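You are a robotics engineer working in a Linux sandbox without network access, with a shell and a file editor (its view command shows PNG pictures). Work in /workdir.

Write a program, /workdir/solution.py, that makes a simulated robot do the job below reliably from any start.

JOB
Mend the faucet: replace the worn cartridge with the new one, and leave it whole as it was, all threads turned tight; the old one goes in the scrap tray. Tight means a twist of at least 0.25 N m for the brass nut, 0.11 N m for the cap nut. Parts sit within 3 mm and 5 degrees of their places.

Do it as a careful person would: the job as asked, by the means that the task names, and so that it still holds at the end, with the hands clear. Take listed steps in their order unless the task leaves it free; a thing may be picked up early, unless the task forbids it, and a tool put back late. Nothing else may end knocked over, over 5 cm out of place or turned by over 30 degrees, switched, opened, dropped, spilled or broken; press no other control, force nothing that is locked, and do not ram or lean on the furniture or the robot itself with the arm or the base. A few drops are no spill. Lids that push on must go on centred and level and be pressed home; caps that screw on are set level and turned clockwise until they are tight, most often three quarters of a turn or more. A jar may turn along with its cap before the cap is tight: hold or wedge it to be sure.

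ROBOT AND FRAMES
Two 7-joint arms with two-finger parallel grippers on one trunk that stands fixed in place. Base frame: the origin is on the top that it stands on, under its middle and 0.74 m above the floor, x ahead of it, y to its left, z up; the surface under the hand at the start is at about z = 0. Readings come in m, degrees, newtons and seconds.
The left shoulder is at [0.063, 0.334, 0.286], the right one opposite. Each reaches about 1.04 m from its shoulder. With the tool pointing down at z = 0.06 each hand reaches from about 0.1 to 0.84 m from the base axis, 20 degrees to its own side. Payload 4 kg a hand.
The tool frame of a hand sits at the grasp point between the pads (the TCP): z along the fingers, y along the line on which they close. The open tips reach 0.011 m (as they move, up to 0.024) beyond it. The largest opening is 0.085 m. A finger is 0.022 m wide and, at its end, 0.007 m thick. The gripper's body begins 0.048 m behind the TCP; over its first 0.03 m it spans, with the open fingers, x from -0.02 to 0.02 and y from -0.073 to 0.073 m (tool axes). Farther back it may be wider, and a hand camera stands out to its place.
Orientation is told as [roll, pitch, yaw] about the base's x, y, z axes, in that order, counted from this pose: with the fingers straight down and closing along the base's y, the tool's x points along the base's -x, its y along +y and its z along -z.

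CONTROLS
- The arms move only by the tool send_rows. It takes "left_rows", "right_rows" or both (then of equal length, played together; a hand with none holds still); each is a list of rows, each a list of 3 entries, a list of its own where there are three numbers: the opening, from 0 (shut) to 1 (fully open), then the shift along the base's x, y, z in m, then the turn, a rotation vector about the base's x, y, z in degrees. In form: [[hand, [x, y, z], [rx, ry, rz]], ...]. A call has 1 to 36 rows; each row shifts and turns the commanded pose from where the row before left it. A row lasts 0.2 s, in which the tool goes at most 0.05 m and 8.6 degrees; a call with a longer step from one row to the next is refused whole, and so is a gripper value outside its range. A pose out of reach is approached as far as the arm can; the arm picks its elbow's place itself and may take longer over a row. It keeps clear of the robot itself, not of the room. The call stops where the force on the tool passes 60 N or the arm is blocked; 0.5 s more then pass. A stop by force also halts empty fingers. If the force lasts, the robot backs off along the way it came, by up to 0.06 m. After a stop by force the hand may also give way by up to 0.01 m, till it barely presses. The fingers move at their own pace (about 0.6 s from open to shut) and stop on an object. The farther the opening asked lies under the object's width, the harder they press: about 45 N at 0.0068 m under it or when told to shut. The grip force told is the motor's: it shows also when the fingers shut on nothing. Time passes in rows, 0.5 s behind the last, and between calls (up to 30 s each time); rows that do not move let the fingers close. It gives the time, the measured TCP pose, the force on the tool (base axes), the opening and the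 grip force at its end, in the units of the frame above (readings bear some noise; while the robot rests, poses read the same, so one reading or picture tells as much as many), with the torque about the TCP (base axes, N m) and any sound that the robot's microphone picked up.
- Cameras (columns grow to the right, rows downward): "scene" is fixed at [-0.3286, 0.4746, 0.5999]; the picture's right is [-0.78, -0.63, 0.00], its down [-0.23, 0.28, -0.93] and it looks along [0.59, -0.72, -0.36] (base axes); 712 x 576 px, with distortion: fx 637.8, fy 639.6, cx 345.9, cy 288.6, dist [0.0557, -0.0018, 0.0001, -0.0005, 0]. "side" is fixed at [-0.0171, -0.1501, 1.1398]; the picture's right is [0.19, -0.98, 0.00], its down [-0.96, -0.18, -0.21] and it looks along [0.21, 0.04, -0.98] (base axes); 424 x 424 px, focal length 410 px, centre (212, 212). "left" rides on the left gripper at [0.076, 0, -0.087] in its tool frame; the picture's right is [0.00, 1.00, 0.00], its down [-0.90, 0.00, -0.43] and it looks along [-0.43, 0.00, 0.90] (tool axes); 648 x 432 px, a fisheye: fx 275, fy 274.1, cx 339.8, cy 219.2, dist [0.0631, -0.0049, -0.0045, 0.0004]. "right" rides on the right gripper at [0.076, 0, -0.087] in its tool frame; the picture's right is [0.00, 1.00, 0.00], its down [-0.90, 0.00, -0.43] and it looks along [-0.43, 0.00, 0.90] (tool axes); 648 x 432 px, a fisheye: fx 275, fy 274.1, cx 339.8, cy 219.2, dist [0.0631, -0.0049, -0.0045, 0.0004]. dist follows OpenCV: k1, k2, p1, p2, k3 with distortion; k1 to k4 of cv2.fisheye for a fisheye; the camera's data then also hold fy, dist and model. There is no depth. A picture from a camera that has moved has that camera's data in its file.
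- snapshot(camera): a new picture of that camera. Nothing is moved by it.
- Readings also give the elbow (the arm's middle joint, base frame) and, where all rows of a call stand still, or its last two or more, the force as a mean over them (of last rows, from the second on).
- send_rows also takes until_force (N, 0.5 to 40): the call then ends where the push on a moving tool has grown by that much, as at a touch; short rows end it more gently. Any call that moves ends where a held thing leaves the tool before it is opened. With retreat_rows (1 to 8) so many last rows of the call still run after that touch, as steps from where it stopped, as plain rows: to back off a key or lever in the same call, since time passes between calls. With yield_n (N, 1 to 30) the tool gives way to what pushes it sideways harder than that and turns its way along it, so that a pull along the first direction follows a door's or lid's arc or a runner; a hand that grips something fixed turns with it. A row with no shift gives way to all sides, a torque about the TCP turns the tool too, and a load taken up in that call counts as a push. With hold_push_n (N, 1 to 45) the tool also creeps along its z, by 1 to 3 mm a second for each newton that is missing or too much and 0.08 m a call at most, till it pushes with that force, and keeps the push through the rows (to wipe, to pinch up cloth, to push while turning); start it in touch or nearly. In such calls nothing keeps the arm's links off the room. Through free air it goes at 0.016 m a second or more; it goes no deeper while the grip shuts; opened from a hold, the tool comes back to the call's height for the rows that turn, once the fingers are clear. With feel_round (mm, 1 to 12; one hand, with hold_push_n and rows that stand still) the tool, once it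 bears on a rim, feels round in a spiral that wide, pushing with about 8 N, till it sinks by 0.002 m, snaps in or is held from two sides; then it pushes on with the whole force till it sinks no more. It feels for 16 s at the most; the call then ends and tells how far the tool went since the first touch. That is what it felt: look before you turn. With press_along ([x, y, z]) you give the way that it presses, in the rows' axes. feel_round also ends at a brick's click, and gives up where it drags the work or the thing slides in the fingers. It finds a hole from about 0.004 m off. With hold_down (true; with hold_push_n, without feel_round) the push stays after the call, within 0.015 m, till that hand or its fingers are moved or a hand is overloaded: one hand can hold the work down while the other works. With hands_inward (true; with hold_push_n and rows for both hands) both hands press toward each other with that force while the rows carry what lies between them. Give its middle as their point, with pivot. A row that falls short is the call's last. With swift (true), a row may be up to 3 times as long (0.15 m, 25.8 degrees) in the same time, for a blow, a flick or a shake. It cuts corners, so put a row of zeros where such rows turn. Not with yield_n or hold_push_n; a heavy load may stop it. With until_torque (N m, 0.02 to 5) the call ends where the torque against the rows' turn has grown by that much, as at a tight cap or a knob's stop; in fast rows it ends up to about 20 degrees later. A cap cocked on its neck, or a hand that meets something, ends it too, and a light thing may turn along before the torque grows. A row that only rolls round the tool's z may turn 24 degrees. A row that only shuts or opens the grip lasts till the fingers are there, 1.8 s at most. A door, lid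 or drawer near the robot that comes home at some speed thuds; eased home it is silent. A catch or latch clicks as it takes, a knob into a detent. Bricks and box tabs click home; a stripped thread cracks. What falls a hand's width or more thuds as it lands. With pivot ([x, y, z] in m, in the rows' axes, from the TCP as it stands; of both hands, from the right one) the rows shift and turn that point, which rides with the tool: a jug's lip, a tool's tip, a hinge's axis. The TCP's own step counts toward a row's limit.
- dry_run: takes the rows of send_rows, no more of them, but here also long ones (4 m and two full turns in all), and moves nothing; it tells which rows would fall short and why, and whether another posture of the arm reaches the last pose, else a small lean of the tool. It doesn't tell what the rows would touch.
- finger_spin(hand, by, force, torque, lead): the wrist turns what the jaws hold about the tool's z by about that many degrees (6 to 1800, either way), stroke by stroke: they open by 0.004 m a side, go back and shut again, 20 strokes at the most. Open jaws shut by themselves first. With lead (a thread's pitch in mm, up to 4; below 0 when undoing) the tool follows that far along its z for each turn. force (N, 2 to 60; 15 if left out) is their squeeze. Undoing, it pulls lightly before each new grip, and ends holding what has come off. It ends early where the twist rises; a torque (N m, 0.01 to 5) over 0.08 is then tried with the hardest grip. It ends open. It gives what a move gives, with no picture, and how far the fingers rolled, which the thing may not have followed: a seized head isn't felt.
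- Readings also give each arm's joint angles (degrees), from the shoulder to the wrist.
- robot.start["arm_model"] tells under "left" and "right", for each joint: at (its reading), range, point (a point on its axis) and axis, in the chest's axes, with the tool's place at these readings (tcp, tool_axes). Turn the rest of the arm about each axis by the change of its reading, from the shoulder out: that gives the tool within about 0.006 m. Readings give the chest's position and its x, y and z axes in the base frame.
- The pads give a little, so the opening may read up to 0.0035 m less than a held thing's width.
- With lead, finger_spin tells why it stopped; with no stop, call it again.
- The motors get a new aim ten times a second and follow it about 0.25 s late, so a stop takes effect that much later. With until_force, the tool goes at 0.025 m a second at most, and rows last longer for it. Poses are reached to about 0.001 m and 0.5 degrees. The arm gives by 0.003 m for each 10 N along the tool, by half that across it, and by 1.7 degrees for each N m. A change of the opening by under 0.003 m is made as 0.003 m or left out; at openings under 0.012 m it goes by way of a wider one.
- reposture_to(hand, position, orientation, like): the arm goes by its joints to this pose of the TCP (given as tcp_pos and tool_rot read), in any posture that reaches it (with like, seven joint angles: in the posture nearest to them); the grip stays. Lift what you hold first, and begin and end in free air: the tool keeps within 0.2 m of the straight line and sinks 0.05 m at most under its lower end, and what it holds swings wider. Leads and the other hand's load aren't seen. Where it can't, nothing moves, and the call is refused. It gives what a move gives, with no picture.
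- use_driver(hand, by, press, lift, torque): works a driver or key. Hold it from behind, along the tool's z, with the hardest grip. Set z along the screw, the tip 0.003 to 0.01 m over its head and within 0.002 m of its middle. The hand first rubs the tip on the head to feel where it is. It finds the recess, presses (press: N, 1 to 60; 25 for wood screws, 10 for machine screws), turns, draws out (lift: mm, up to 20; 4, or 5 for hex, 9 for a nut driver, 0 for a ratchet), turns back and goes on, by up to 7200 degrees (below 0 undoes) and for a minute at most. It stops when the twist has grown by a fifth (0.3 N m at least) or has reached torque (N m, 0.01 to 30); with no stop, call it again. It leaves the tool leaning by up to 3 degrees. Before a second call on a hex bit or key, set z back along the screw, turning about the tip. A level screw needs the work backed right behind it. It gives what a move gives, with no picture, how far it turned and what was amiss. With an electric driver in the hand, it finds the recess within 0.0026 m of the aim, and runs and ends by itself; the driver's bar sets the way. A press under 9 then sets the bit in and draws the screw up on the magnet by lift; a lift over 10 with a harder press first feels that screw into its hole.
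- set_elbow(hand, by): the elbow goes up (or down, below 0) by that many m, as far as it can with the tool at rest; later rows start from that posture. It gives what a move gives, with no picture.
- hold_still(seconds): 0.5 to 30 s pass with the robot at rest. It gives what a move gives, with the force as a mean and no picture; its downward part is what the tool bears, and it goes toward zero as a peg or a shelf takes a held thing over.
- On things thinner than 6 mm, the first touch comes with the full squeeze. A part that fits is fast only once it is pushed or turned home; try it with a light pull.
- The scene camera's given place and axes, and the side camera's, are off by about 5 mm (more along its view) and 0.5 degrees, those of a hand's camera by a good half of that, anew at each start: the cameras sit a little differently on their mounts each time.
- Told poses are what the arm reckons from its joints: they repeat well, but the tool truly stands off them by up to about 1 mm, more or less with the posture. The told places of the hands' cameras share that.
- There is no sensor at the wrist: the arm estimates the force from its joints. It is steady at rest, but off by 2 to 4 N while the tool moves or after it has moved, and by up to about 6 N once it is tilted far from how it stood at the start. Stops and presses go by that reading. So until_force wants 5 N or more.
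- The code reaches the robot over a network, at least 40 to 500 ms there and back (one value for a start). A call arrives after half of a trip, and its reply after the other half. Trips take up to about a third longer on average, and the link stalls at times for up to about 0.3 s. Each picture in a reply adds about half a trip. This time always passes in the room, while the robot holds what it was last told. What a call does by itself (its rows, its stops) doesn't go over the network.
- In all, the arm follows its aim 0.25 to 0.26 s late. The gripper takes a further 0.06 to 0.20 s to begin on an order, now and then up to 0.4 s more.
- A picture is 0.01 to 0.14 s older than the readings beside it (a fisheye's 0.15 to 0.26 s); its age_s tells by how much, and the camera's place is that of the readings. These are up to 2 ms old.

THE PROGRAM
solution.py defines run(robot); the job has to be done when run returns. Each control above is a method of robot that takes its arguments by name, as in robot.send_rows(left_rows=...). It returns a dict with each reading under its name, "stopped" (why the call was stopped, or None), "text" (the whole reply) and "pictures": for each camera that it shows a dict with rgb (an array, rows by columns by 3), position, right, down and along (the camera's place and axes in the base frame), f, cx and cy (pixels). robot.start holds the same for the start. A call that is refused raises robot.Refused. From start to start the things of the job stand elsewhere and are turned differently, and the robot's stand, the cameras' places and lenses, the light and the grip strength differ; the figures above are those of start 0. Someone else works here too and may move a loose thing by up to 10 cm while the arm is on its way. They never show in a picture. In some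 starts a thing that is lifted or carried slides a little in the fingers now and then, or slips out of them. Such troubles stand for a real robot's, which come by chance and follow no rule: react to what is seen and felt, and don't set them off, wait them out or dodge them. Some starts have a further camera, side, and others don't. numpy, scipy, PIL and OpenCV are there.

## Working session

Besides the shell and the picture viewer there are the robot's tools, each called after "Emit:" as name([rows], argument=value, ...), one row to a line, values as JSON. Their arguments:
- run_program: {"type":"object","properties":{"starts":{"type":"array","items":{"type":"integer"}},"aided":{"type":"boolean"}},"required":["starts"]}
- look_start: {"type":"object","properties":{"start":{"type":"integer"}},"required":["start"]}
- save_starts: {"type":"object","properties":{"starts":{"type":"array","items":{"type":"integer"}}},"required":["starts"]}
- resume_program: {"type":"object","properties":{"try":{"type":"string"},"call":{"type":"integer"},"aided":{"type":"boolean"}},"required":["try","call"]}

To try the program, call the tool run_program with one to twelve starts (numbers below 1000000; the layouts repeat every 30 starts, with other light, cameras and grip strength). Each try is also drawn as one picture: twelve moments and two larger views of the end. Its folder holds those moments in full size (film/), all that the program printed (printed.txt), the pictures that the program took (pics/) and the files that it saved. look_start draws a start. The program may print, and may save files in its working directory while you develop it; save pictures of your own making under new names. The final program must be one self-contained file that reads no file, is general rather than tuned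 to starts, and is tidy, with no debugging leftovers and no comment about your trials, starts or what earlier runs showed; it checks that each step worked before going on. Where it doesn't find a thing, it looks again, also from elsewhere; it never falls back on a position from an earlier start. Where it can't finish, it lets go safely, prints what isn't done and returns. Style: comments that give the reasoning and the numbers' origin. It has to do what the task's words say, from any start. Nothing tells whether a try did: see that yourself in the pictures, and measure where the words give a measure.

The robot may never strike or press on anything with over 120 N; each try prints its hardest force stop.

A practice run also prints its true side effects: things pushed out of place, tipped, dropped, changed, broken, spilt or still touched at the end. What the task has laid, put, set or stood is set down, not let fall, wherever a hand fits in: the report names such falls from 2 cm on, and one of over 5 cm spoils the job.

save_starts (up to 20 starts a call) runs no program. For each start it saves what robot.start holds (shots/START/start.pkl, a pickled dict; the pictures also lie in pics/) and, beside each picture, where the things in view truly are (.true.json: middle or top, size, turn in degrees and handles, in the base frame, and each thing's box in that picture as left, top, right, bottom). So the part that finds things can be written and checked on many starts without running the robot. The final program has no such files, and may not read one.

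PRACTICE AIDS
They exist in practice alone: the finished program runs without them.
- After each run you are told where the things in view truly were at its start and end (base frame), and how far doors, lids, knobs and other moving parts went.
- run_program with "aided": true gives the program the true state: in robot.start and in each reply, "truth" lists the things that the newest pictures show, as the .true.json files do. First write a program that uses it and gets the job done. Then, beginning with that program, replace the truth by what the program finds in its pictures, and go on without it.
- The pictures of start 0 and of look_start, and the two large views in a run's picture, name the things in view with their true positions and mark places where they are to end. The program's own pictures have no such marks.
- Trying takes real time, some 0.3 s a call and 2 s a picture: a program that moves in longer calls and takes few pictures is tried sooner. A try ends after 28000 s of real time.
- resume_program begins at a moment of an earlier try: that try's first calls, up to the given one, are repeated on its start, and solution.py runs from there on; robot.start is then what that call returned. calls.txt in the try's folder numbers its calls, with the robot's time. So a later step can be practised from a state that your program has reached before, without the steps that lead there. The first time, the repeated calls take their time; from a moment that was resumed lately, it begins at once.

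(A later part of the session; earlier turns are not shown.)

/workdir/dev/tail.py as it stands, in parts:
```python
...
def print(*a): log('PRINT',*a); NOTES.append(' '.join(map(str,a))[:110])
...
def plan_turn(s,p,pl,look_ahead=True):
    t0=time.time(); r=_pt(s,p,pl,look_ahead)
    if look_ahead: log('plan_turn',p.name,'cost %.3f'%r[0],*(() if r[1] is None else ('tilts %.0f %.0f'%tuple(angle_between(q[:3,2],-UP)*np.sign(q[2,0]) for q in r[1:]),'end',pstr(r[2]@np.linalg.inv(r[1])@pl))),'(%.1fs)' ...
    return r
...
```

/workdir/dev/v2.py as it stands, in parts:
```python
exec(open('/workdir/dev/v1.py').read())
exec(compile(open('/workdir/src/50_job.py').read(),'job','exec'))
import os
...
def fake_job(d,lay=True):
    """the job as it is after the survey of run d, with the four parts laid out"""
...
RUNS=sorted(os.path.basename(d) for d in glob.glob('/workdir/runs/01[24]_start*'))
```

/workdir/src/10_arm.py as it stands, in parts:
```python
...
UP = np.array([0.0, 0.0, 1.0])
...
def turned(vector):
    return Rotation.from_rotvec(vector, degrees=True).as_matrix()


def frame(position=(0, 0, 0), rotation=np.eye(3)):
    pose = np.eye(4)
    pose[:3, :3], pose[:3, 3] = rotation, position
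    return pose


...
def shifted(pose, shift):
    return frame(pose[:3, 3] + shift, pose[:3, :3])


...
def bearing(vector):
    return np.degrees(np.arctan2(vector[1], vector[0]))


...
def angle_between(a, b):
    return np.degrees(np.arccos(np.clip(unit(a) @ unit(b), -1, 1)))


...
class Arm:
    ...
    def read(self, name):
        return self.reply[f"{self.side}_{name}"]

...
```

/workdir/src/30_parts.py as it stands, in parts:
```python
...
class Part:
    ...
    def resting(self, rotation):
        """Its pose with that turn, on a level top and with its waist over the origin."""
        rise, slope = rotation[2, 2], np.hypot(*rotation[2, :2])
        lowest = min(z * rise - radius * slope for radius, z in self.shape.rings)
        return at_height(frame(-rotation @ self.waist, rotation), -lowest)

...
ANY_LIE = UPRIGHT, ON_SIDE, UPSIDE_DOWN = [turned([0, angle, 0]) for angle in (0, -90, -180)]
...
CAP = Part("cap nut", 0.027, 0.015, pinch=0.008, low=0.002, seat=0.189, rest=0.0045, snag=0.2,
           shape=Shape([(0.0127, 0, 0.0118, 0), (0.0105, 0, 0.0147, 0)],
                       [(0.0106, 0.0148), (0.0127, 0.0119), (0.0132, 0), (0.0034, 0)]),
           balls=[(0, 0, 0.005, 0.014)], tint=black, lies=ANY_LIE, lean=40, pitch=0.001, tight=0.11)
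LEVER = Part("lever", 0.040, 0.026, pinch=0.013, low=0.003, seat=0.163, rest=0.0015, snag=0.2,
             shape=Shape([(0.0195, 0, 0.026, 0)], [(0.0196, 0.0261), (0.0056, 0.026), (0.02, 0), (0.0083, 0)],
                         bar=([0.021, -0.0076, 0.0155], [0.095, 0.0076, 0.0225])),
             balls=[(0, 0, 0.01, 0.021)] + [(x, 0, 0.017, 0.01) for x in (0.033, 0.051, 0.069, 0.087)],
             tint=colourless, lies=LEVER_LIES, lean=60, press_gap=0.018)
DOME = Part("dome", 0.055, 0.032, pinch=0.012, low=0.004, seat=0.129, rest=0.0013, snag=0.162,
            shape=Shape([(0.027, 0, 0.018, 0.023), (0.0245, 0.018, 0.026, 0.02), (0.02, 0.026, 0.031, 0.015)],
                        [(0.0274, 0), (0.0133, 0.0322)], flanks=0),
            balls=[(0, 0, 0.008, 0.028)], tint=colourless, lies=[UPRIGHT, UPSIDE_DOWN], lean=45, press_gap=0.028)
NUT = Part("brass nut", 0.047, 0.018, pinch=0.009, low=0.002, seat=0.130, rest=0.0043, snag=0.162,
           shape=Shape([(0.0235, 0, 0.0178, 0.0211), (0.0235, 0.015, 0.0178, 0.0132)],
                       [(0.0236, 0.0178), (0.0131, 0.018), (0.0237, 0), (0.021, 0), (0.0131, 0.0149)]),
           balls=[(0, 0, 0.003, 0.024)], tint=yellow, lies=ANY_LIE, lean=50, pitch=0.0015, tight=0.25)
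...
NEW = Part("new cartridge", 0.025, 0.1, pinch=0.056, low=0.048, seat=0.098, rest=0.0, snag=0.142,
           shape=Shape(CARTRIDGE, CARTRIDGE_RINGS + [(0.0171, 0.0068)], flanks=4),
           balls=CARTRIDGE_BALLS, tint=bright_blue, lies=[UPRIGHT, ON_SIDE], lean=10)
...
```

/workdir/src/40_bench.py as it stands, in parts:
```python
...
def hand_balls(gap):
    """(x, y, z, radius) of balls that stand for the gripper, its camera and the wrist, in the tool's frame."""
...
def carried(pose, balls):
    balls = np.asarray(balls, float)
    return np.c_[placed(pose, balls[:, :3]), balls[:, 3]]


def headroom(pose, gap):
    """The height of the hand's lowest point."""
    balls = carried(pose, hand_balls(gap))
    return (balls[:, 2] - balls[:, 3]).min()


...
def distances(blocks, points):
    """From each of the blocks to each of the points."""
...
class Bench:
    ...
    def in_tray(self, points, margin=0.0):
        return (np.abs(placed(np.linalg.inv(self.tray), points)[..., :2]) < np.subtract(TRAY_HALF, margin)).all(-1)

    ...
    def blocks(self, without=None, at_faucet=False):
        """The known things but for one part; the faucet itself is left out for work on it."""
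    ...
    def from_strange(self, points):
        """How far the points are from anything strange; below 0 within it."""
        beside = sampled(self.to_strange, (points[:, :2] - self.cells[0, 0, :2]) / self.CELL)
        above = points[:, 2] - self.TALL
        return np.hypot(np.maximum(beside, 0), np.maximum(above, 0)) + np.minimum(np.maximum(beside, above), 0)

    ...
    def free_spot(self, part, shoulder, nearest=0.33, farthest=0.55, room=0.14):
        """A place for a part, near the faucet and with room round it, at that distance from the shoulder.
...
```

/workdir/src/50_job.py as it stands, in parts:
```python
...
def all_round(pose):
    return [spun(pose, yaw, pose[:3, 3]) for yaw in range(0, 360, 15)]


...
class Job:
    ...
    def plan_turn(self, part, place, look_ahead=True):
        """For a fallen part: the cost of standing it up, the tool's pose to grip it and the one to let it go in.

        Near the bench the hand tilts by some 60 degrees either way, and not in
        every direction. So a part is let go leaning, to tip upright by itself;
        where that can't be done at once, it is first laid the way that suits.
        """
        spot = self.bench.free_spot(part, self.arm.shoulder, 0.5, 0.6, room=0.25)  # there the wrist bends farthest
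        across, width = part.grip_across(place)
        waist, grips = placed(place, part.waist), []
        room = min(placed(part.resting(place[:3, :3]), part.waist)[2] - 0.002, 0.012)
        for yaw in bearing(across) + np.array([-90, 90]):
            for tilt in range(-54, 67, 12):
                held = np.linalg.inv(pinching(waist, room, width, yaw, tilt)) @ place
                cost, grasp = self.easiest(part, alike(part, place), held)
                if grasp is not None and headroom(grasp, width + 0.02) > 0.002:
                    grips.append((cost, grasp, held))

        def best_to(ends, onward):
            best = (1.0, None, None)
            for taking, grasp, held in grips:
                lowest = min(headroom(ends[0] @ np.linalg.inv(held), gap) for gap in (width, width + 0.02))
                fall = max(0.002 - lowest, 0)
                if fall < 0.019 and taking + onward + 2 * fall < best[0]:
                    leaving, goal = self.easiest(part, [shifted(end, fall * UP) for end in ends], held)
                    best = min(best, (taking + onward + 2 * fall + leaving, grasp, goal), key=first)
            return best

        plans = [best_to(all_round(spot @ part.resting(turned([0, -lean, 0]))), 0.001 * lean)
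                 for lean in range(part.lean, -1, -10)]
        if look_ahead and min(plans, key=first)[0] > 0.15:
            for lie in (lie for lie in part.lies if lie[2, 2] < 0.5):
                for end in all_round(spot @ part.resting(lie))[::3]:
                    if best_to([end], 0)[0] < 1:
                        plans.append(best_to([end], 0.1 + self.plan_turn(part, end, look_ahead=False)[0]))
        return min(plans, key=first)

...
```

```bash
cd /workdir; show(){ grep -n -B$3 -A$4 "$2" runs/024_start$1/log.txt | sed 's/ Tz [-0-9.]* / /' | cut -c1-330; }; for s in 0 3 8; do echo == $s; show $s "r[0-9]*: the arm was blocked" 4 2; done; echo == 12; grep -n -B4 -A3 "passed\|60 N" runs/024_start12/log.txt | cut -c1-300
```

```text
== 0
157-  t 285.5 [310.4, -550.3, 360.6] e [-0.5, 0.5, 0.6] [-0.3, -53.9, 45.1] F [0.5, 2.9, 0.1] op 0.0548 g 44.4 j [-78, 17, 3, 100, -43, 98, -47] 
158-  t 293.3 [337.0, 149.8, 360.0] e [0.1, -0.1, -0.0] [0.3, 73.8, -44.6] F [0.3, 0.7, -1.5] op 0.0548 g 45.0 j [-1, 62, -72, 75, -18, 67, 93] 
159-  t 294.7 [293.5, 185.5, 359.4] e [-0.0, -0.4, -0.6] [1.8, 81.1, -28.1] F [0.6, 1.3, -1.2] op 0.0548 g 44.8 j [12, 71, -72, 62, -17, 80, 94] 
160-  t 296.1 [293.4, 185.9, 245.0] e [-0.1, 0.0, 0.0] [0.0, 81.1, -29.8] F [1.2, 1.4, -0.6] op 0.0548 g 45.1 j [11, 80, -68, 65, -13, 76, 103] 
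161:  t 298.1 [292.9, 185.8, 91.8] e [-0.6, -0.1, 8.2] [-0.3, 81.1, -30.2] F [2.5, 1.4, -1.4] op 0.0548 g 44.6 j [14, 94, -63, 60, -8, 76, 113] r7: the arm was blocked
162-PRINT dome: the right arm was stopped: stopped in row 7 (right hand): the arm was blocked; the commanded pose is now the measured one
163-LET_GO
== 3
236-  t 535.5 [367.6, -523.0, 245.0] e [0.9, 0.7, 0.0] [0.2, -54.0, -75.0] F [1.3, -1.8, -2.7] op 0.0549 g 37.8 j [8, 12, -3, 137, 73, 58, 37] 
237-  t 537.5 [367.1, -523.9, 359.6] e [0.1, -0.4, -0.4] [0.2, -54.0, -75.1] F [0.0, -1.1, -2.8] op 0.0549 g 37.5 j [7, -3, -3, 124, 60, 69, 66] 
238-  t 543.6 [303.2, 215.8, 359.3] e [-0.3, -0.1, -0.7] [-1.4, 80.9, -31.4] F [-0.8, 0.3, 0.6] op 0.0549 g 38.0 j [26, 60, -32, 54, -50, 94, 108] 
239-  t 545.5 [303.3, 216.0, 244.0] e [-0.2, 0.1, -1.0] [-0.7, 81.0, -30.8] F [-1.1, 0.3, 1.0] op 0.0549 g 37.9 j [26, 68, -30, 58, -48, 90, 120] 
240:  t 547.4 [303.5, 216.6, 174.4] e [-0.0, 0.7, 90.8] [0.4, 80.9, -29.5] F [-0.3, 0.3, 0.9] op 0.0549 g 37.3 j [26, 75, -29, 57, -45, 88, 125] r5: the arm was blocked (forearm on something outside)
241-PRINT dome: the right arm was stopped: stopped in row 5 (right hand): the arm was blocked (forearm on something outside); the commanded pose is now the measured one
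242-LET_GO
--
272-  t 609.1 [418.9, 105.8, 358.9] e [-0.0, 0.5, -1.1] [-0.2, 61.6, -75.3] F [0.9, -1.0, -0.1] op 0.0543 g 37.7 j [-16, 45, -69, 92, -22, 44, 83] 
273-  t 611.6 [304.1, 215.8, 358.8] e [0.6, -0.1, -1.2] [0.3, 81.1, -29.7] F [-0.2, 0.2, 1.5] op 0.0543 g 38.4 j [16, 72, -72, 54, -16, 83, 92] 
274-  t 613.4 [304.3, 216.1, 244.8] e [0.8, 0.2, -0.2] [0.4, 81.0, -29.7] F [-2.0, 1.2, 1.3] op 0.0543 g 37.0 j [16, 81, -68, 58, -13, 79, 101] 
275-  t 615.8 [303.8, 215.3, 82.5] e [0.3, -0.6, -1.1] [0.1, 81.0, -30.1] F [-1.2, 1.2, 1.0] op 0.0543 g 37.6 j [18, 95, -64, 52, -8, 79, 113] 
276:  t 619.0 [303.4, 215.4, 48.8] e [-0.1, -0.5, 5.2] [0.3, 80.9, -29.7] F [-1.1, 1.2, 0.8] op 0.0543 g 37.7 j [19, 99, -63, 48, -7, 80, 115] r11: the arm was blocked (forearm on something outside)
277-  t 620.6 [302.8, 216.6, 50.5] e [-0.6, 1.2, 1.7] [0.9, 80.9, -29.0] F [-0.2, 0.1, 0.0] op 0.0744 g 0.0 j [19, 98, -63, 48, -7, 80, 115] 
278:  t 622.2 [302.0, 210.7, 54.6] e [-44.2, 20.0, -2.1] [-0.5, 81.4, -29.2] F [-0.3, 0.1, 0.8] op 0.0744 g 0.1 j [20, 98, -63, 48, -7, 82, 115] r3: the arm was blocked (forearm on something outside)
279-PRINT dome: the right arm was stopped: stopped in row 3 (right hand): the arm was blocked (forearm on something outside); the commanded pose is now the measured one
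280-LET_GO
== 8
132-  t 275.2 [258.9, 131.3, 245.5] e [0.2, -0.5, 0.5] [0.0, -42.0, 134.3] F [-0.3, -1.5, -0.1] op 0.04 g 63.9 j [50, 29, 12, 96, -52, 70, -60] 
133-  t 276.8 [259.2, 130.8, 361.0] e [0.5, -0.9, 1.0] [0.0, -42.0, 134.3] F [-0.2, -0.2, -0.1] op 0.04 g 64.0 j [51, 22, 13, 83, -47, 83, -75] 
134-  t 283.9 [267.2, 136.8, 360.1] e [0.9, -0.3, 0.1] [-1.4, 78.1, -31.3] F [-0.4, 0.3, -1.5] op 0.04 g 64.1 j [11, 54, -46, 75, -40, 85, 112] 
135-  t 285.6 [266.9, 136.3, 244.7] e [0.6, -0.8, -0.3] [-1.6, 78.0, -31.5] F [-0.9, -0.6, -0.3] op 0.04 g 64.0 j [12, 63, -44, 79, -36, 78, 122] 
136:  t 287.6 [267.5, 136.5, 94.3] e [1.2, -0.6, 17.0] [-1.6, 78.1, -31.6] F [-0.5, -1.2, -2.5] op 0.04 g 63.7 j [14, 79, -38, 76, -31, 74, 132] r7: the arm was blocked
137-PRINT lever: the right arm was stopped: stopped in row 7 (right hand): the arm was blocked; the commanded pose is now the measured one
138-LET_GO
--
321-  t 601.1 [299.9, 228.6, 245.5] e [-0.0, 0.5, 0.2] [-0.2, -54.1, 105.3] F [-1.0, 0.4, 0.2] op 0.0549 g 64.0 j [30, 33, -23, 103, -70, 34, -65] 
322-  t 602.9 [300.1, 228.4, 360.0] e [0.2, 0.3, 0.0] [-0.1, -54.1, 105.2] F [-0.9, 0.1, -1.1] op 0.0549 g 63.4 j [34, 23, -17, 93, -56, 46, -88] 
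323-  t 610.4 [273.5, 145.4, 359.5] e [-0.0, -0.5, -0.5] [-0.1, 81.0, -30.0] F [0.0, 0.1, -0.1] op 0.0549 g 63.5 j [4, 75, -86, 72, -6, 74, 87] 
324-  t 611.9 [273.4, 145.6, 244.7] e [-0.1, -0.3, -0.3] [-0.4, 80.9, -30.3] F [-0.7, -0.4, -0.7] op 0.0549 g 63.6 j [4, 85, -80, 76, -1, 70, 95] 
325:  t 613.9 [274.1, 145.5, 103.7] e [0.6, -0.4, 20.1] [-0.5, 81.0, -30.4] F [-1.0, -0.7, -1.4] op 0.0549 g 63.5 j [5, 97, -74, 72, 5, 70, 106] r7: the arm was blocked
326-PRINT dome: the right arm was stopped: stopped in row 7 (right hand): the arm was blocked; the commanded pose is now the measured one
327-LET_GO
== 12
74- t 158.0 [325.6, 99.6, 244.9] e [0.3, 0.1, -0.1] [-0.2, -0.2, -90.5] F [2.6, 0.5, 0.5] Tz 0.09 op 0.0399 g 45.8 j [56, 30, -3, 78, 2, 72, 30] 
75- t 159.8 [470.6, -0.3, 244.6] e [0.6, -0.3, -0.4] [-0.1, 0.0, -105.0] F [0.4, 2.0, 0.9] Tz -0.05 op 0.0399 g 45.8 j [40, 32, 3, 74, -2, 74, 38] 
76- SHOT 11
77- find_in_hand lever d [0.2, 0.0, -0.1] [-0.0, 0.3, -0.1] share 0.69 [470.6, -0.1, 219.1] yaw 75.1 tilt 0.4 TRUE [0.479, 0.036] yaw -104.0 tilt 0 z [0.219, 0.245] (0.4s)
78:t 163.0 [473.6, -1.6, 105.3] e [3.6, -1.4, 3.2] [52.6, 0.7, -105.4] F [1.5, 0.2, 1.4] Tz -0.22 op 0.0399 g 45.8 j [99, 57, 52, 112, 33, 19, -24] r8: the force on the tool passed its limit at 60 N (the readings are from after the stop)
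79:OOR the right arm was stopped: stopped in row 8 (right hand): the force on the tool passed its limit at 60 N (the readings are from after the stop); the commanded pose is now the measured one
80-t 164.8 [473.7, -1.9, 245.9] e [0.1, -0.3, 0.9] [53.0, 0.6, -105.5] F [2.5, 0.0, 3.0] Tz -0.26 op 0.0399 g 45.6 j [101, 38, 54, 107, 36, 37, -12] 
81-t 166.8 [473.9, -1.9, 245.5] e [0.3, -0.3, 0.2] [53.0, 0.6, -105.5] F [2.7, 0.5, 4.1] Tz -0.22 op 0.0399 g 45.4 j [79, 30, 19, 106, 60, 51, -31] 
82-t 169.3 [470.4, -0.4, 245.9] e [0.4, -0.2, 0.9] [0.3, -0.4, -105.3] F [-0.3, 1.1, 0.2] Tz 0.15 op 0.0399 g 46.0 j [33, 33, -10, 73, 6, 74, 32] 
```

```bash
cd /workdir; for s in 0 3 5 7 8 9 12 17 19; do echo == $s; grep "plan_turn dome" runs/024_start$s/log.txt | cut -c1-150; done; grep -n -B3 -A12 "OOR" runs/024_start0/log.txt | sed 's/ F \[.*\] Tz [-0-9.]* / /' | cut -c1-260
```

```text
== 0
  plan_turn dome cost 0.560 tilts -54 81 end [286.4, 190.0, 34.9] yaw 24.7 tilt 45.0 (3.8s)
  plan_turn dome cost 0.543 tilts -54 81 end [286.4, 190.0, 34.9] yaw 9.2 tilt 45.0 (4.2s)
== 3
  plan_turn dome cost 0.589 tilts -54 81 end [296.4, 220.0, 34.9] yaw -109.3 tilt 45.0 (7.8s)
  plan_turn dome cost 0.551 tilts -54 81 end [296.4, 220.0, 34.9] yaw -9.2 tilt 45.0 (4.3s)
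  plan_turn dome cost 0.551 tilts -54 81 end [296.4, 220.0, 34.9] yaw -9.2 tilt 45.0 (5.1s)
== 5
  plan_turn dome cost 0.664 tilts -54 81 end [456.4, 0.0, 34.9] yaw 67.2 tilt 45.0 (7.8s)
  plan_turn dome cost 0.606 tilts -54 81 end [456.4, 0.0, 34.9] yaw 67.2 tilt 45.0 (5.7s)
  plan_turn dome cost 0.668 tilts 6 6 end [450.0, -0.0, 32.2] yaw -60.0 tilt 180.0 (3.9s)
  plan_turn dome cost 0.554 tilts -54 81 end [456.4, 0.0, 34.9] yaw 55.7 tilt 45.0 (3.5s)
== 7
  plan_turn dome cost 0.204 tilts -54 81 end [286.4, 210.0, 34.9] yaw 55.7 tilt 45.0 (4.6s)
== 8
  plan_turn dome cost 0.553 tilts -54 81 end [266.4, 150.0, 34.9] yaw 60.0 tilt 45.0 (4.6s)
  plan_turn dome cost 0.547 tilts -54 81 end [266.4, 150.0, 34.9] yaw 70.7 tilt 45.0 (3.6s)
  plan_turn dome cost 0.546 tilts -54 81 end [266.4, 150.0, 34.9] yaw -130.7 tilt 45.0 (5.0s)
== 9
  plan_turn dome cost 1.000 (3.8s)
== 12
  plan_turn dome cost 0.584 tilts -54 81 end [476.4, 100.0, 34.9] yaw -65.8 tilt 45.0 (4.4s)
  plan_turn dome cost 0.601 tilts -54 81 end [476.4, 100.0, 34.9] yaw 95.8 tilt 45.0 (4.1s)
  plan_turn dome cost 0.595 tilts -54 81 end [476.4, 100.0, 34.9] yaw 95.8 tilt 45.0 (6.2s)
== 17
  plan_turn dome cost 0.158 tilts -54 81 end [286.4, 210.0, 34.9] yaw 9.7 tilt 45.0 (2.6s)
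== 19
  plan_turn dome cost 0.611 tilts -54 81 end [466.4, 110.0, 34.9] yaw 55.7 tilt 45.0 (4.2s)
  plan_turn dome cost 0.633 tilts -54 81 end [466.4, 110.0, 34.9] yaw 80.3 tilt 45.0 (4.4s)
  plan_turn dome cost 0.607 tilts -54 81 end [466.4, 110.0, 34.9] yaw 95.8 tilt 45.0 (4.6s)
  plan_turn dome cost 0.605 tilts -54 81 end [466.4, 110.0, 34.9] yaw 95.8 tilt 45.0 (5.6s)
  plan_turn dome cost 0.787 tilts 6 6 end [460.0, 110.0, 32.2] yaw -60.0 tilt 180.0 (5.5s)
  plan_turn dome cost 0.678 tilts -54 81 end [466.4, 110.0, 34.9] yaw 45.0 tilt 45.0 (5.0s)
81- find_in_hand lever d [-0.1, 0.0, 0.4] [-0.0, 0.1, -0.5] share 0.70 [349.9, -500.0, 219.0] yaw 30.3 tilt 0.3 TRUE [0.382, -0.481] yaw -150.0 tilt 0 z [0.219, 0.246] (0.4s)
82-t 164.3 [349.7, -499.9, 158.2] e [-0.4, 0.1, 44.8] [36.3, -0.3, -150.4] op 0.04 g 44.5 j [-131, -25, -106, 145, -33, -1, 80] the pose is out of reach right hand out of reach, approached as far as the arm can: row 5 (row 5: joint 4 at its end (1 is at the sh
83-t 166.3 [351.4, -500.3, 246.0] e [1.4, -0.3, 1.0] [0.0, -0.1, -150.2] op 0.04 g 44.8 j [-156, -22, -103, 108, -23, 68, 90] 
84:OOR the right arm was stopped: the pose is out of reach
85-t 167.8 [351.3, -500.2, 245.9] e [1.3, -0.2, 0.9] [0.0, -0.1, -150.2] op 0.04 g 44.7 j [-166, -14, -122, 108, -14, 64, 79] 
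86-t 169.4 [351.0, -499.3, 400.3] e [1.0, 0.7, 0.3] [-0.1, -0.1, -150.2] op 0.04 g 44.5 j [-155, -9, -110, 85, -9, 92, 74] 
87-t 171.8 [331.3, -499.4, 400.4] e [1.3, 0.6, 0.4] [-0.2, 0.0, 147.7] op 0.04 g 44.7 j [-142, -11, -92, 87, -11, 92, 17] 
88-t 174.3 [350.1, -499.5, 244.8] e [0.0, 0.5, -0.2] [-0.1, -0.3, -150.5] op 0.04 g 44.8 j [-162, -16, -115, 108, -16, 65, 82] 
89-t 175.7 [350.0, -499.7, 245.0] e [-0.1, 0.2, 0.0] [-0.1, -0.3, -150.5] op 0.04 g 44.6 j [-168, -14, -125, 109, -12, 64, 77] 
90-t 177.3 [350.4, -500.1, 400.7] e [0.3, -0.2, 0.7] [-0.3, -0.1, -150.5] op 0.04 g 44.4 j [-155, -10, -110, 85, -9, 92, 74] 
91-t 179.8 [330.1, -500.0, 400.5] e [0.1, -0.1, 0.5] [-0.3, -0.1, 148.0] op 0.04 g 44.7 j [-142, -11, -93, 87, -11, 93, 17] 
92-t 182.1 [339.6, -499.1, 333.4] e [-10.5, 0.9, 88.4] [-21.6, 0.2, 174.1] op 0.04 g 44.8 j [-176, -38, -85, 91, -40, 114, 84] the pose is out of reach right hand out of reach, approached as far as the arm can: row 5 (row 5: joint 1 at its end (1 is at the sho
93-t 183.9 [329.8, -499.7, 401.0] e [-0.2, 0.2, 0.9] [0.2, -0.2, 148.1] op 0.04 g 45.0 j [-148, -31, -70, 87, -29, 103, 43] 
94-LET_GO
95- CARRY
96-  t 185.9 [329.5, -500.0, 400.4] e [-0.5, -0.1, 0.3] [0.1, -0.2, 148.2] op 0.04 g 45.1 j [-143, -9, -96, 87, -9, 92, 15] 
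```

```bash
cd /workdir; grep -n -i "refus\|reposture" runs/024_start0/calls.txt | cut -c1-400 | head; grep -c reposture runs/023_start10*/calls.txt; grep -i -h "refus" runs/023_*/calls.txt | cut -c1-300 | head; for s in 2 3 5 7 8 9 12 17 19; do echo == $s; grep "plan_turn lever" runs/024_start$s/log.txt | cut -c1-150; done
```

```text
2:2 8.8 s reposture_to
3:3 16.6 s reposture_to
87:87 212.7 s reposture_to
runs/023_start100/calls.txt:2
runs/023_start101/calls.txt:2
runs/023_start102/calls.txt:2
runs/023_start103/calls.txt:2
runs/023_start104/calls.txt:2
runs/023_start105/calls.txt:2
runs/023_start106/calls.txt:2
runs/023_start107/calls.txt:2
runs/023_start108/calls.txt:2
runs/023_start109/calls.txt:2
== 2
  plan_turn lever cost 0.197 tilts -6 -6 end [280.0, 197.0, 20.0] yaw -45.0 tilt 90.0 (0.8s)
  plan_turn lever cost 0.092 tilts -54 56 end [290.0, 210.0, 19.0] yaw 15.0 tilt 50.0 (0.4s)
== 3
  plan_turn lever cost 0.675 tilts -6 -6 end [290.0, 220.0, 26.6] yaw -45.0 tilt 180.0 (2.7s)
  plan_turn lever cost 0.569 tilts 66 -54 end [301.3, 220.0, 17.3] yaw -75.0 tilt 60.0 (2.5s)
== 5
  plan_turn lever cost 0.357 tilts 66 -54 end [461.3, 0.0, 17.3] yaw -75.0 tilt 60.0 (1.0s)
== 7
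  plan_turn lever cost 0.236 tilts 6 6 end [280.0, 210.0, 26.6] yaw -45.0 tilt 180.0 (0.4s)
  plan_turn lever cost 0.109 tilts 66 -54 end [291.3, 210.0, 17.3] yaw -45.0 tilt 60.0 (0.1s)
== 8
  plan_turn lever cost 0.654 tilts -6 -6 end [250.0, 140.0, 26.6] yaw -45.0 tilt 180.0 (0.7s)
  plan_turn lever cost 0.547 tilts -42 78 end [261.3, 140.0, 27.2] yaw -30.0 tilt 60.0 (0.6s)
  plan_turn lever cost 0.547 tilts -42 78 end [261.3, 140.0, 27.2] yaw -30.0 tilt 60.0 (0.6s)
  plan_turn lever cost 0.527 tilts -54 66 end [261.3, 140.0, 17.3] yaw -30.0 tilt 60.0 (1.0s)
== 9
  plan_turn lever cost 0.659 tilts -6 -6 end [250.0, 140.0, 26.6] yaw -45.0 tilt 180.0 (0.5s)
  plan_turn lever cost 0.555 tilts -42 78 end [261.3, 140.0, 27.2] yaw -30.0 tilt 60.0 (0.6s)
== 12
  plan_turn lever cost 0.479 tilts 6 6 end [500.0, 70.0, 26.6] yaw -90.0 tilt 180.0 (2.5s)
  plan_turn lever cost 0.374 tilts -54 66 end [511.3, 70.0, 17.3] yaw -75.0 tilt 60.0 (2.1s)
== 17
  plan_turn lever cost 0.215 tilts -6 -6 end [280.0, 197.0, 20.0] yaw -45.0 tilt 90.0 (1.6s)
  plan_turn lever cost 0.092 tilts -54 62 end [288.4, 210.0, 20.4] yaw 15.0 tilt 40.0 (0.3s)
  plan_turn lever cost 0.114 tilts 42 -64 end [290.0, 210.0, 20.3] yaw -105.0 tilt 50.0 (0.2s)
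== 19
  plan_turn lever cost 0.889 tilts 30 30 end [500.0, 70.0, 26.1] yaw -90.0 tilt 180.0 (0.9s)
  plan_turn lever cost 0.520 tilts -42 78 end [511.3, 70.0, 27.2] yaw -75.0 tilt 60.0 (1.1s)
```

```bash
cd /workdir; sed -n 94,125p runs/024_start0/log.txt | sed 's/ F \[.*\] Tz [-0-9.]* / /' | cut -c1-200; sed -n 58,72p runs/024_start0/calls.txt
```

```text
LET_GO
 CARRY
  t 185.9 [329.5, -500.0, 400.4] e [-0.5, -0.1, 0.3] [0.1, -0.2, 148.2] op 0.04 g 45.1 j [-143, -9, -96, 87, -9, 92, 15] 
  t 187.0 [329.6, -499.9, 400.4] e [-0.4, 0.0, 0.4] [0.1, -0.3, 148.2] op 0.04 g 44.6 j [-143, -9, -96, 87, -9, 92, 15] 
  t 188.6 [350.1, -500.0, 244.8] e [0.0, 0.0, -0.2] [0.3, -0.3, 149.3] op 0.04 g 45.2 j [-156, -20, -106, 108, -21, 67, 28] 
  SHOT 12
  find_in_hand lever d [0.0, 0.0, 0.2] [-0.0, 0.1, -0.0] share 0.57 [350.2, -499.9, 218.8] yaw -30.2 tilt 0.3 TRUE [0.382, -0.52] yaw 149.0 tilt 1 z [0.219, 0.246] (0.4s)
 PUT_DOWN
  t 191.1 [350.0, -500.0, 66.1] e [-0.1, 0.0, 0.2] [0.4, -0.3, 149.3] op 0.04 g 44.5 j [-172, -42, -119, 124, -53, 46, 57] 
  t 194.3 [350.2, -499.5, 25.4] e [0.1, 0.5, 5.5] [0.1, -0.4, 149.3] op 0.04 g 44.4 j [-172, -50, -118, 126, -65, 48, 67] r13: TOUCH
  t 195.5 [350.2, -499.5, 25.4] e [0.1, 0.5, 0.0] [0.1, -0.4, 149.3] op 0.06 g 0.0 j [-172, -50, -118, 126, -65, 48, 67] 
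  t 196.7 [350.0, -499.6, 65.1] e [-0.1, 0.4, 0.1] [0.2, -0.4, 149.3] op 0.06 g 0.1 j [-169, -46, -112, 124, -57, 52, 62] 
  SHOT 13
  find_loose lever [350.9, -499.8, 0.0] yaw -30.7 tilt 0.0 share 0.64 TRUE [0.382, -0.519] yaw 149.0 tilt 0 z [0.0, 0.026] views 1 lies 2 pts 529 (2.8s)
 t 200.6 [349.9, -499.4, 65.0] e [-0.2, 0.6, -0.0] [0.1, -0.4, 149.3] op 0.08 g 0.1 j [-169, -46, -112, 124, -57, 52, 62] 
 t 203.2 [349.5, -499.4, 245.5] e [-0.6, 0.6, 0.5] [0.1, -0.4, 149.3] op 0.08 g 0.1 j [-152, -31, -90, 108, -32, 75, 41] 
TAKE dome
 TAKE_OFF dome
  t 204.9 [350.0, -499.4, 244.7] e [0.0, 0.5, -0.4] [0.1, -0.5, 149.3] op 0.08 g 0.0 j [-162, -17, -115, 108, -16, 66, 22] 
  t 206.5 [350.0, -500.2, 399.9] e [0.0, -0.3, -0.1] [0.1, -0.4, 149.3] op 0.0748 g 0.1 j [-154, -10, -107, 85, -10, 92, 15] 
  t 212.7 [329.9, -499.9, 399.6] e [-0.1, -0.0, -0.4] [0.1, 0.2, 147.9] op 0.0748 g 0.1 j [-43, 1, -11, 89, 0, 90, 0] 
  t 215.4 [273.9, -200.1, 245.4] e [-0.8, -0.1, 0.4] [0.1, -0.1, -148.7] op 0.0748 g 0.1 j [-12, -3, -40, 121, -2, 61, 4] 
  CLOSE_ON dome
   t 219.9 [274.9, -199.4, 152.4] e [0.2, 0.6, -0.5] [0.0, -0.1, -148.9] op 0.0748 g 0.2 j [-7, 11, -43, 132, 11, 41, -13] 
   t 221.2 [275.2, -199.6, 152.7] e [0.5, 0.4, -0.2] [0.1, -0.1, -148.8] op 0.054 g 44.7 j [-7, 11, -43, 132, 11, 41, -13] 
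  t 223.2 [274.4, -199.9, 171.8] e [-0.3, 0.1, -1.1] [0.0, -0.1, -148.9] op 0.054 g 44.8 j [-9, 7, -44, 130, 7, 45, -8]  heard: pop
CARRY
 t 224.6 [274.7, -199.8, 245.0] e [0.0, 0.2, 0.0] [0.0, -0.1, -148.8] op 0.054 g 45.0 j [-14, -3, -42, 121, -2, 61, 4] 
 t 225.5 [274.8, -199.8, 244.9] e [0.1, 0.2, -0.1] [0.0, -0.1, -148.8] op 0.054 g 44.9 j [-14, -3, -42, 121, -2, 61, 4] 
 t 228.7 [279.9, -580.1, 244.4] e [-0.1, -0.1, -0.6] [0.2, -0.1, 121.6] op 0.054 g 44.6 j [-54, 8, -6, 110, 1, 62, -11] 
 SHOT 14
 find_in_hand dome d [0.0, -0.0, -1.3] [-0.0, -0.6, 0.0] share 0.78 [280.0, -579.9, 221.9] yaw 0.1 tilt 0.7 TRUE [0.28, -0.58] yaw -180.0 tilt 0 z [0.221, 0.253] (0.1s)
58 156.9 s send_rows
59 158.1 s send_rows
60 159.0 s set_elbow
61 161.7 s send_rows
62 161.8 s snapshot
63 164.3 s send_rows
64 166.3 s send_rows
65 167.8 s set_elbow
66 169.4 s send_rows
67 171.8 s send_rows
68 174.3 s send_rows
69 175.7 s set_elbow
70 177.3 s send_rows
71 179.8 s send_rows
72 182.1 s send_rows
```

```bash
cd /workdir; cat > dev/t_turn3.py <<'E'
exec(open('/workdir/dev/v2.py').read())
from multiprocessing import Pool
from collections import Counter
DOME.lies=ANY_LIE
CASES=[(DOME,2),(LEVER,2),(LEVER,3),(NUT,2),(CAP,2),(NEW,1)]
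def one(d):
    job=fake_job(d); b=job.bench; rng=np.random.default_rng(int(d.split('start')[1])); out=[]
    for part,k in CASES:
        keep=b.places[part]
        while True:
            f=rng.uniform(0.1,1); c=b.faucet[:3,3]*(1-f)+keep[:3,3]*[f,f,0]+[*rng.normal(0,0.06,2),0]
            place=frame(c,turned(rng.uniform(0,360)*UP))@part.resting(part.lies[k]); B=carried(place,part.balls)
            if (distances(b.blocks(part),B*[1,1,0,1])-B[:,3]).min()>0 and b.from_strange(B).min()>0.01 and not b.in_tray(B[:,:3]).any(): break
        steps=[]; tm=0; worst=1
        for n in range(4):
            b.places[part]=place; t0=time.time()
            cost,grasp,goal=job.plan_turn(part,place); tm=max(tm,time.time()-t0)
            if grasp is None: steps.append('X'); break
            for q in (grasp,goal):
                H=carried(q,hand_balls(0.06)); worst=min(worst,(b.from_strange(H)-H[:,3]).min())
            end=goal@np.linalg.inv(grasp)@place; lean=angle_between(end[:3,2],UP); fall=end[2,3]-part.resting(end[:3,:3])[2,3]
            steps.append('%.0f>%.0f:%.0f%s'%(*[angle_between(q[:3,2],-UP)*np.sign(q[2,0]+1e-9) for q in (grasp,goal)],lean,'+%.0f'%(fall*1e3) if fall>5e-4 else ''))
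            if lean<80: break
            place=shifted(end,-fall*UP)
        out.append((part.name,k,tuple(steps),tm,worst))
        b.places[part]=keep
    return out
if __name__=='__main__':
    R=sum(Pool(2).map(one,RUNS[::2]),[])
    for key in sorted({r[:2] for r in R}):
        A=[r for r in R if r[:2]==key]; ok=[r for r in A if r[2][-1]!='X' and len(r[2])<4]
        print(key,'ok %d/%d, clear %d'%(len(ok),len(A),sum(r[4]>-0.004 for r in ok)),'t max %.0f'%max(r[3] for r in A),' | '.join('%dx %s'%(n,' '.join(s)) for s,n in Counter(r[2] for r in A).most_common(4)))
E
time timeout 570 python dev/t_turn3.py
```

```text
('brass nut', 2) ok 7/12, clear 2 t max 13 2x -42>48:90 X | 1x 54>-36:90 X | 1x X | 1x -42>48:90 -6>46:40
('cap nut', 2) ok 8/12, clear 5 t max 11 2x -54>36:90 X | 1x -42>48:90 X | 1x 30>-60:90+13 6>-39:90+3 6>-44:40+3 | 1x -54>36:90 -18>51:40+13
('dome', 2) ok 7/12, clear 3 t max 11 3x -54>36:90 X | 3x -54>81:45+16 | 1x -54>36:90 30>-60:180+8 -54>36:90 30>-60:180+8 | 1x 30>-60:90+3 6>-60:25+13
('lever', 2) ok 9/12, clear 1 t max 2 3x X | 2x 6>6:180+1 66>-54:60 | 1x 6>6:180+1 -54>66:60 | 1x -30>-30:180 -42>78:60+10
('lever', 3) ok 10/12, clear 7 t max 3 3x -42>64:50+5 | 2x -30>73:50+11 | 2x X | 1x -18>-18:90 -18>80:60+13
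('new cartridge', 1) ok 8/12, clear 6 t max 2 4x X | 2x -30>50:10 | 1x -42>48:0 | 1x -18>-18:90 -54>36:0
real	3m3.277s
user	5m7.460s
sys	0m2.510s
```

```bash
cd /workdir; python - <<'E'
s=open('dev/t_turn3.py').read()
s=s.replace("            place=shifted(end,-fall*UP)\n","""            place=shifted(end,-fall*UP)
            if part is not LEVER and lean<100: place=frame(place[:3,3],turned((bearing(place[:,2])-180)*UP)@ON_SIDE)
""")
open('dev/t_turn3.py','w').write(s)
E
time timeout 570 python dev/t_turn3.py
```

```text
('brass nut', 2) ok 11/12, clear 5 t max 15 3x -42>48:90 -6>44:40 | 1x 54>-36:90 6>-54:30 | 1x X | 1x -42>48:90 -6>-6:90 -18>32:40
('cap nut', 2) ok 11/12, clear 6 t max 12 2x -54>36:90 6>-44:40+3 | 1x -42>48:90 6>-44:40+3 | 1x 30>-60:90+13 6>-44:40+3 | 1x -54>36:90 -6>44:40+3
('dome', 2) ok 12/12, clear 7 t max 9 3x -54>81:45+16 | 2x -54>36:90 6>-49:35 | 2x -54>36:90 -6>39:45 | 1x 30>-60:90+3 6>-39:45
('lever', 2) ok 9/12, clear 1 t max 2 3x X | 2x 6>6:180+1 66>-54:60 | 1x 6>6:180+1 -54>66:60 | 1x -30>-30:180 -42>78:60+10
('lever', 3) ok 10/12, clear 7 t max 3 3x -42>64:50+5 | 2x -30>73:50+11 | 2x X | 1x -18>-18:90 -18>80:60+13
('new cartridge', 1) ok 8/12, clear 6 t max 2 4x X | 2x -30>50:10 | 1x -42>48:0 | 1x -18>-18:90 -54>36:0
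real	2m59.029s
user	4m56.327s
sys	0m2.129s
```

```bash
cd /workdir; python - <<'E'
def sub(f,a,b,n=1):
    s=open(f).read(); assert s.count(a)==n,(f,a,s.count(a)); open(f,'w').write(s.replace(a,b))
J='src/50_job.py'
sub(J,'''        spot = self.bench.free_spot(part, self.arm.shoulder, 0.5, 0.6, room=0.25)  # there the wrist bends farthest
''','''        spots = [self.bench.free_spot(part, self.arm.shoulder, out, out + 0.1, room=0.25) for out in (0.42, 0.52, 0.62)]
''')
sub(J,'''        def best_to(ends, onward):
            best = (1.0, None, None)
            for taking, grasp, held in grips:
                lowest = min(headroom(ends[0] @ np.linalg.inv(held), gap) for gap in (width, width + 0.02))
                fall = max(0.002 - lowest, 0)
                if fall < 0.019 and taking + onward + 2 * fall < best[0]:
''','''        def laid(turn):
            return [pose for spot in spots for pose in all_round(spot @ part.resting(turn))]

        def best_to(ends, onward):
            best = (1.0, None, None)
            for taking, grasp, held in grips:
                tool = ends[0] @ np.linalg.inv(held)
                fall = max(0.002 - min(headroom(tool, gap) for gap in (width, width + 0.02)), 0)
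                if angle_between(tool[:3, 2], -UP) < 68 and fall < 0.019 and taking + onward + 2 * fall < best[0]:
''')
sub(J,'''        plans = [best_to(all_round(spot @ part.resting(turned([0, -lean, 0]))), 0.001 * lean)
                 for lean in range(part.lean, -1, -10)]
''','''        plans = [best_to(laid(turned([0, -lean, 0])), 0.001 * lean) for lean in range(part.lean, -1, -10)]
''')
sub(J,'''                for end in all_round(spot @ part.resting(lie))[::3]:
''','''                for end in laid(lie)[::3]:
''')
E
sed -i 's/RUNS\[::2\]/RUNS[::2]/' dev/t_turn3.py; time timeout 1500 python dev/t_turn3.py
```

```text
('brass nut', 2) ok 12/12, clear 10 t max 43 2x -42>48:90 -6>44:40 | 1x 54>-36:90 18>-52:20 | 1x -42>48:90 -6>34:50 | 1x -42>48:90 -42>38:10
('cap nut', 2) ok 11/12, clear 8 t max 37 1x -42>48:90 6>-54:30+4 | 1x 30>-60:90+13 6>-54:30+4 | 1x -42>48:90 6>-44:40+3 | 1x -54>36:90 6>-54:30+4
('dome', 2) ok 12/12, clear 11 t max 31 2x -54>36:90 -6>49:35 | 2x -54>36:90 -54>31:5 | 2x -42>48:90 6>-49:35 | 1x 30>-60:90+3 -6>39:45
('lever', 2) ok 10/12, clear 4 t max 5 2x 6>6:180+1 -54>66:60 | 2x 6>6:180+1 66>-54:60 | 2x X | 1x -18>-18:180 66>-54:60
('lever', 3) ok 11/12, clear 10 t max 6 4x -42>64:50+5 | 2x -18>-18:90 -42>60:60+1 | 1x 6>6:90 -42>64:50+5 | 1x -30>-30:90 6>6:90 -42>64:50+5
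('new cartridge', 1) ok 8/12, clear 8 t max 8 4x X | 2x -30>50:10 | 1x -42>48:0 | 1x -18>-18:90 30>-50:10
real	8m38.247s
user	15m15.206s
sys	0m2.214s
```

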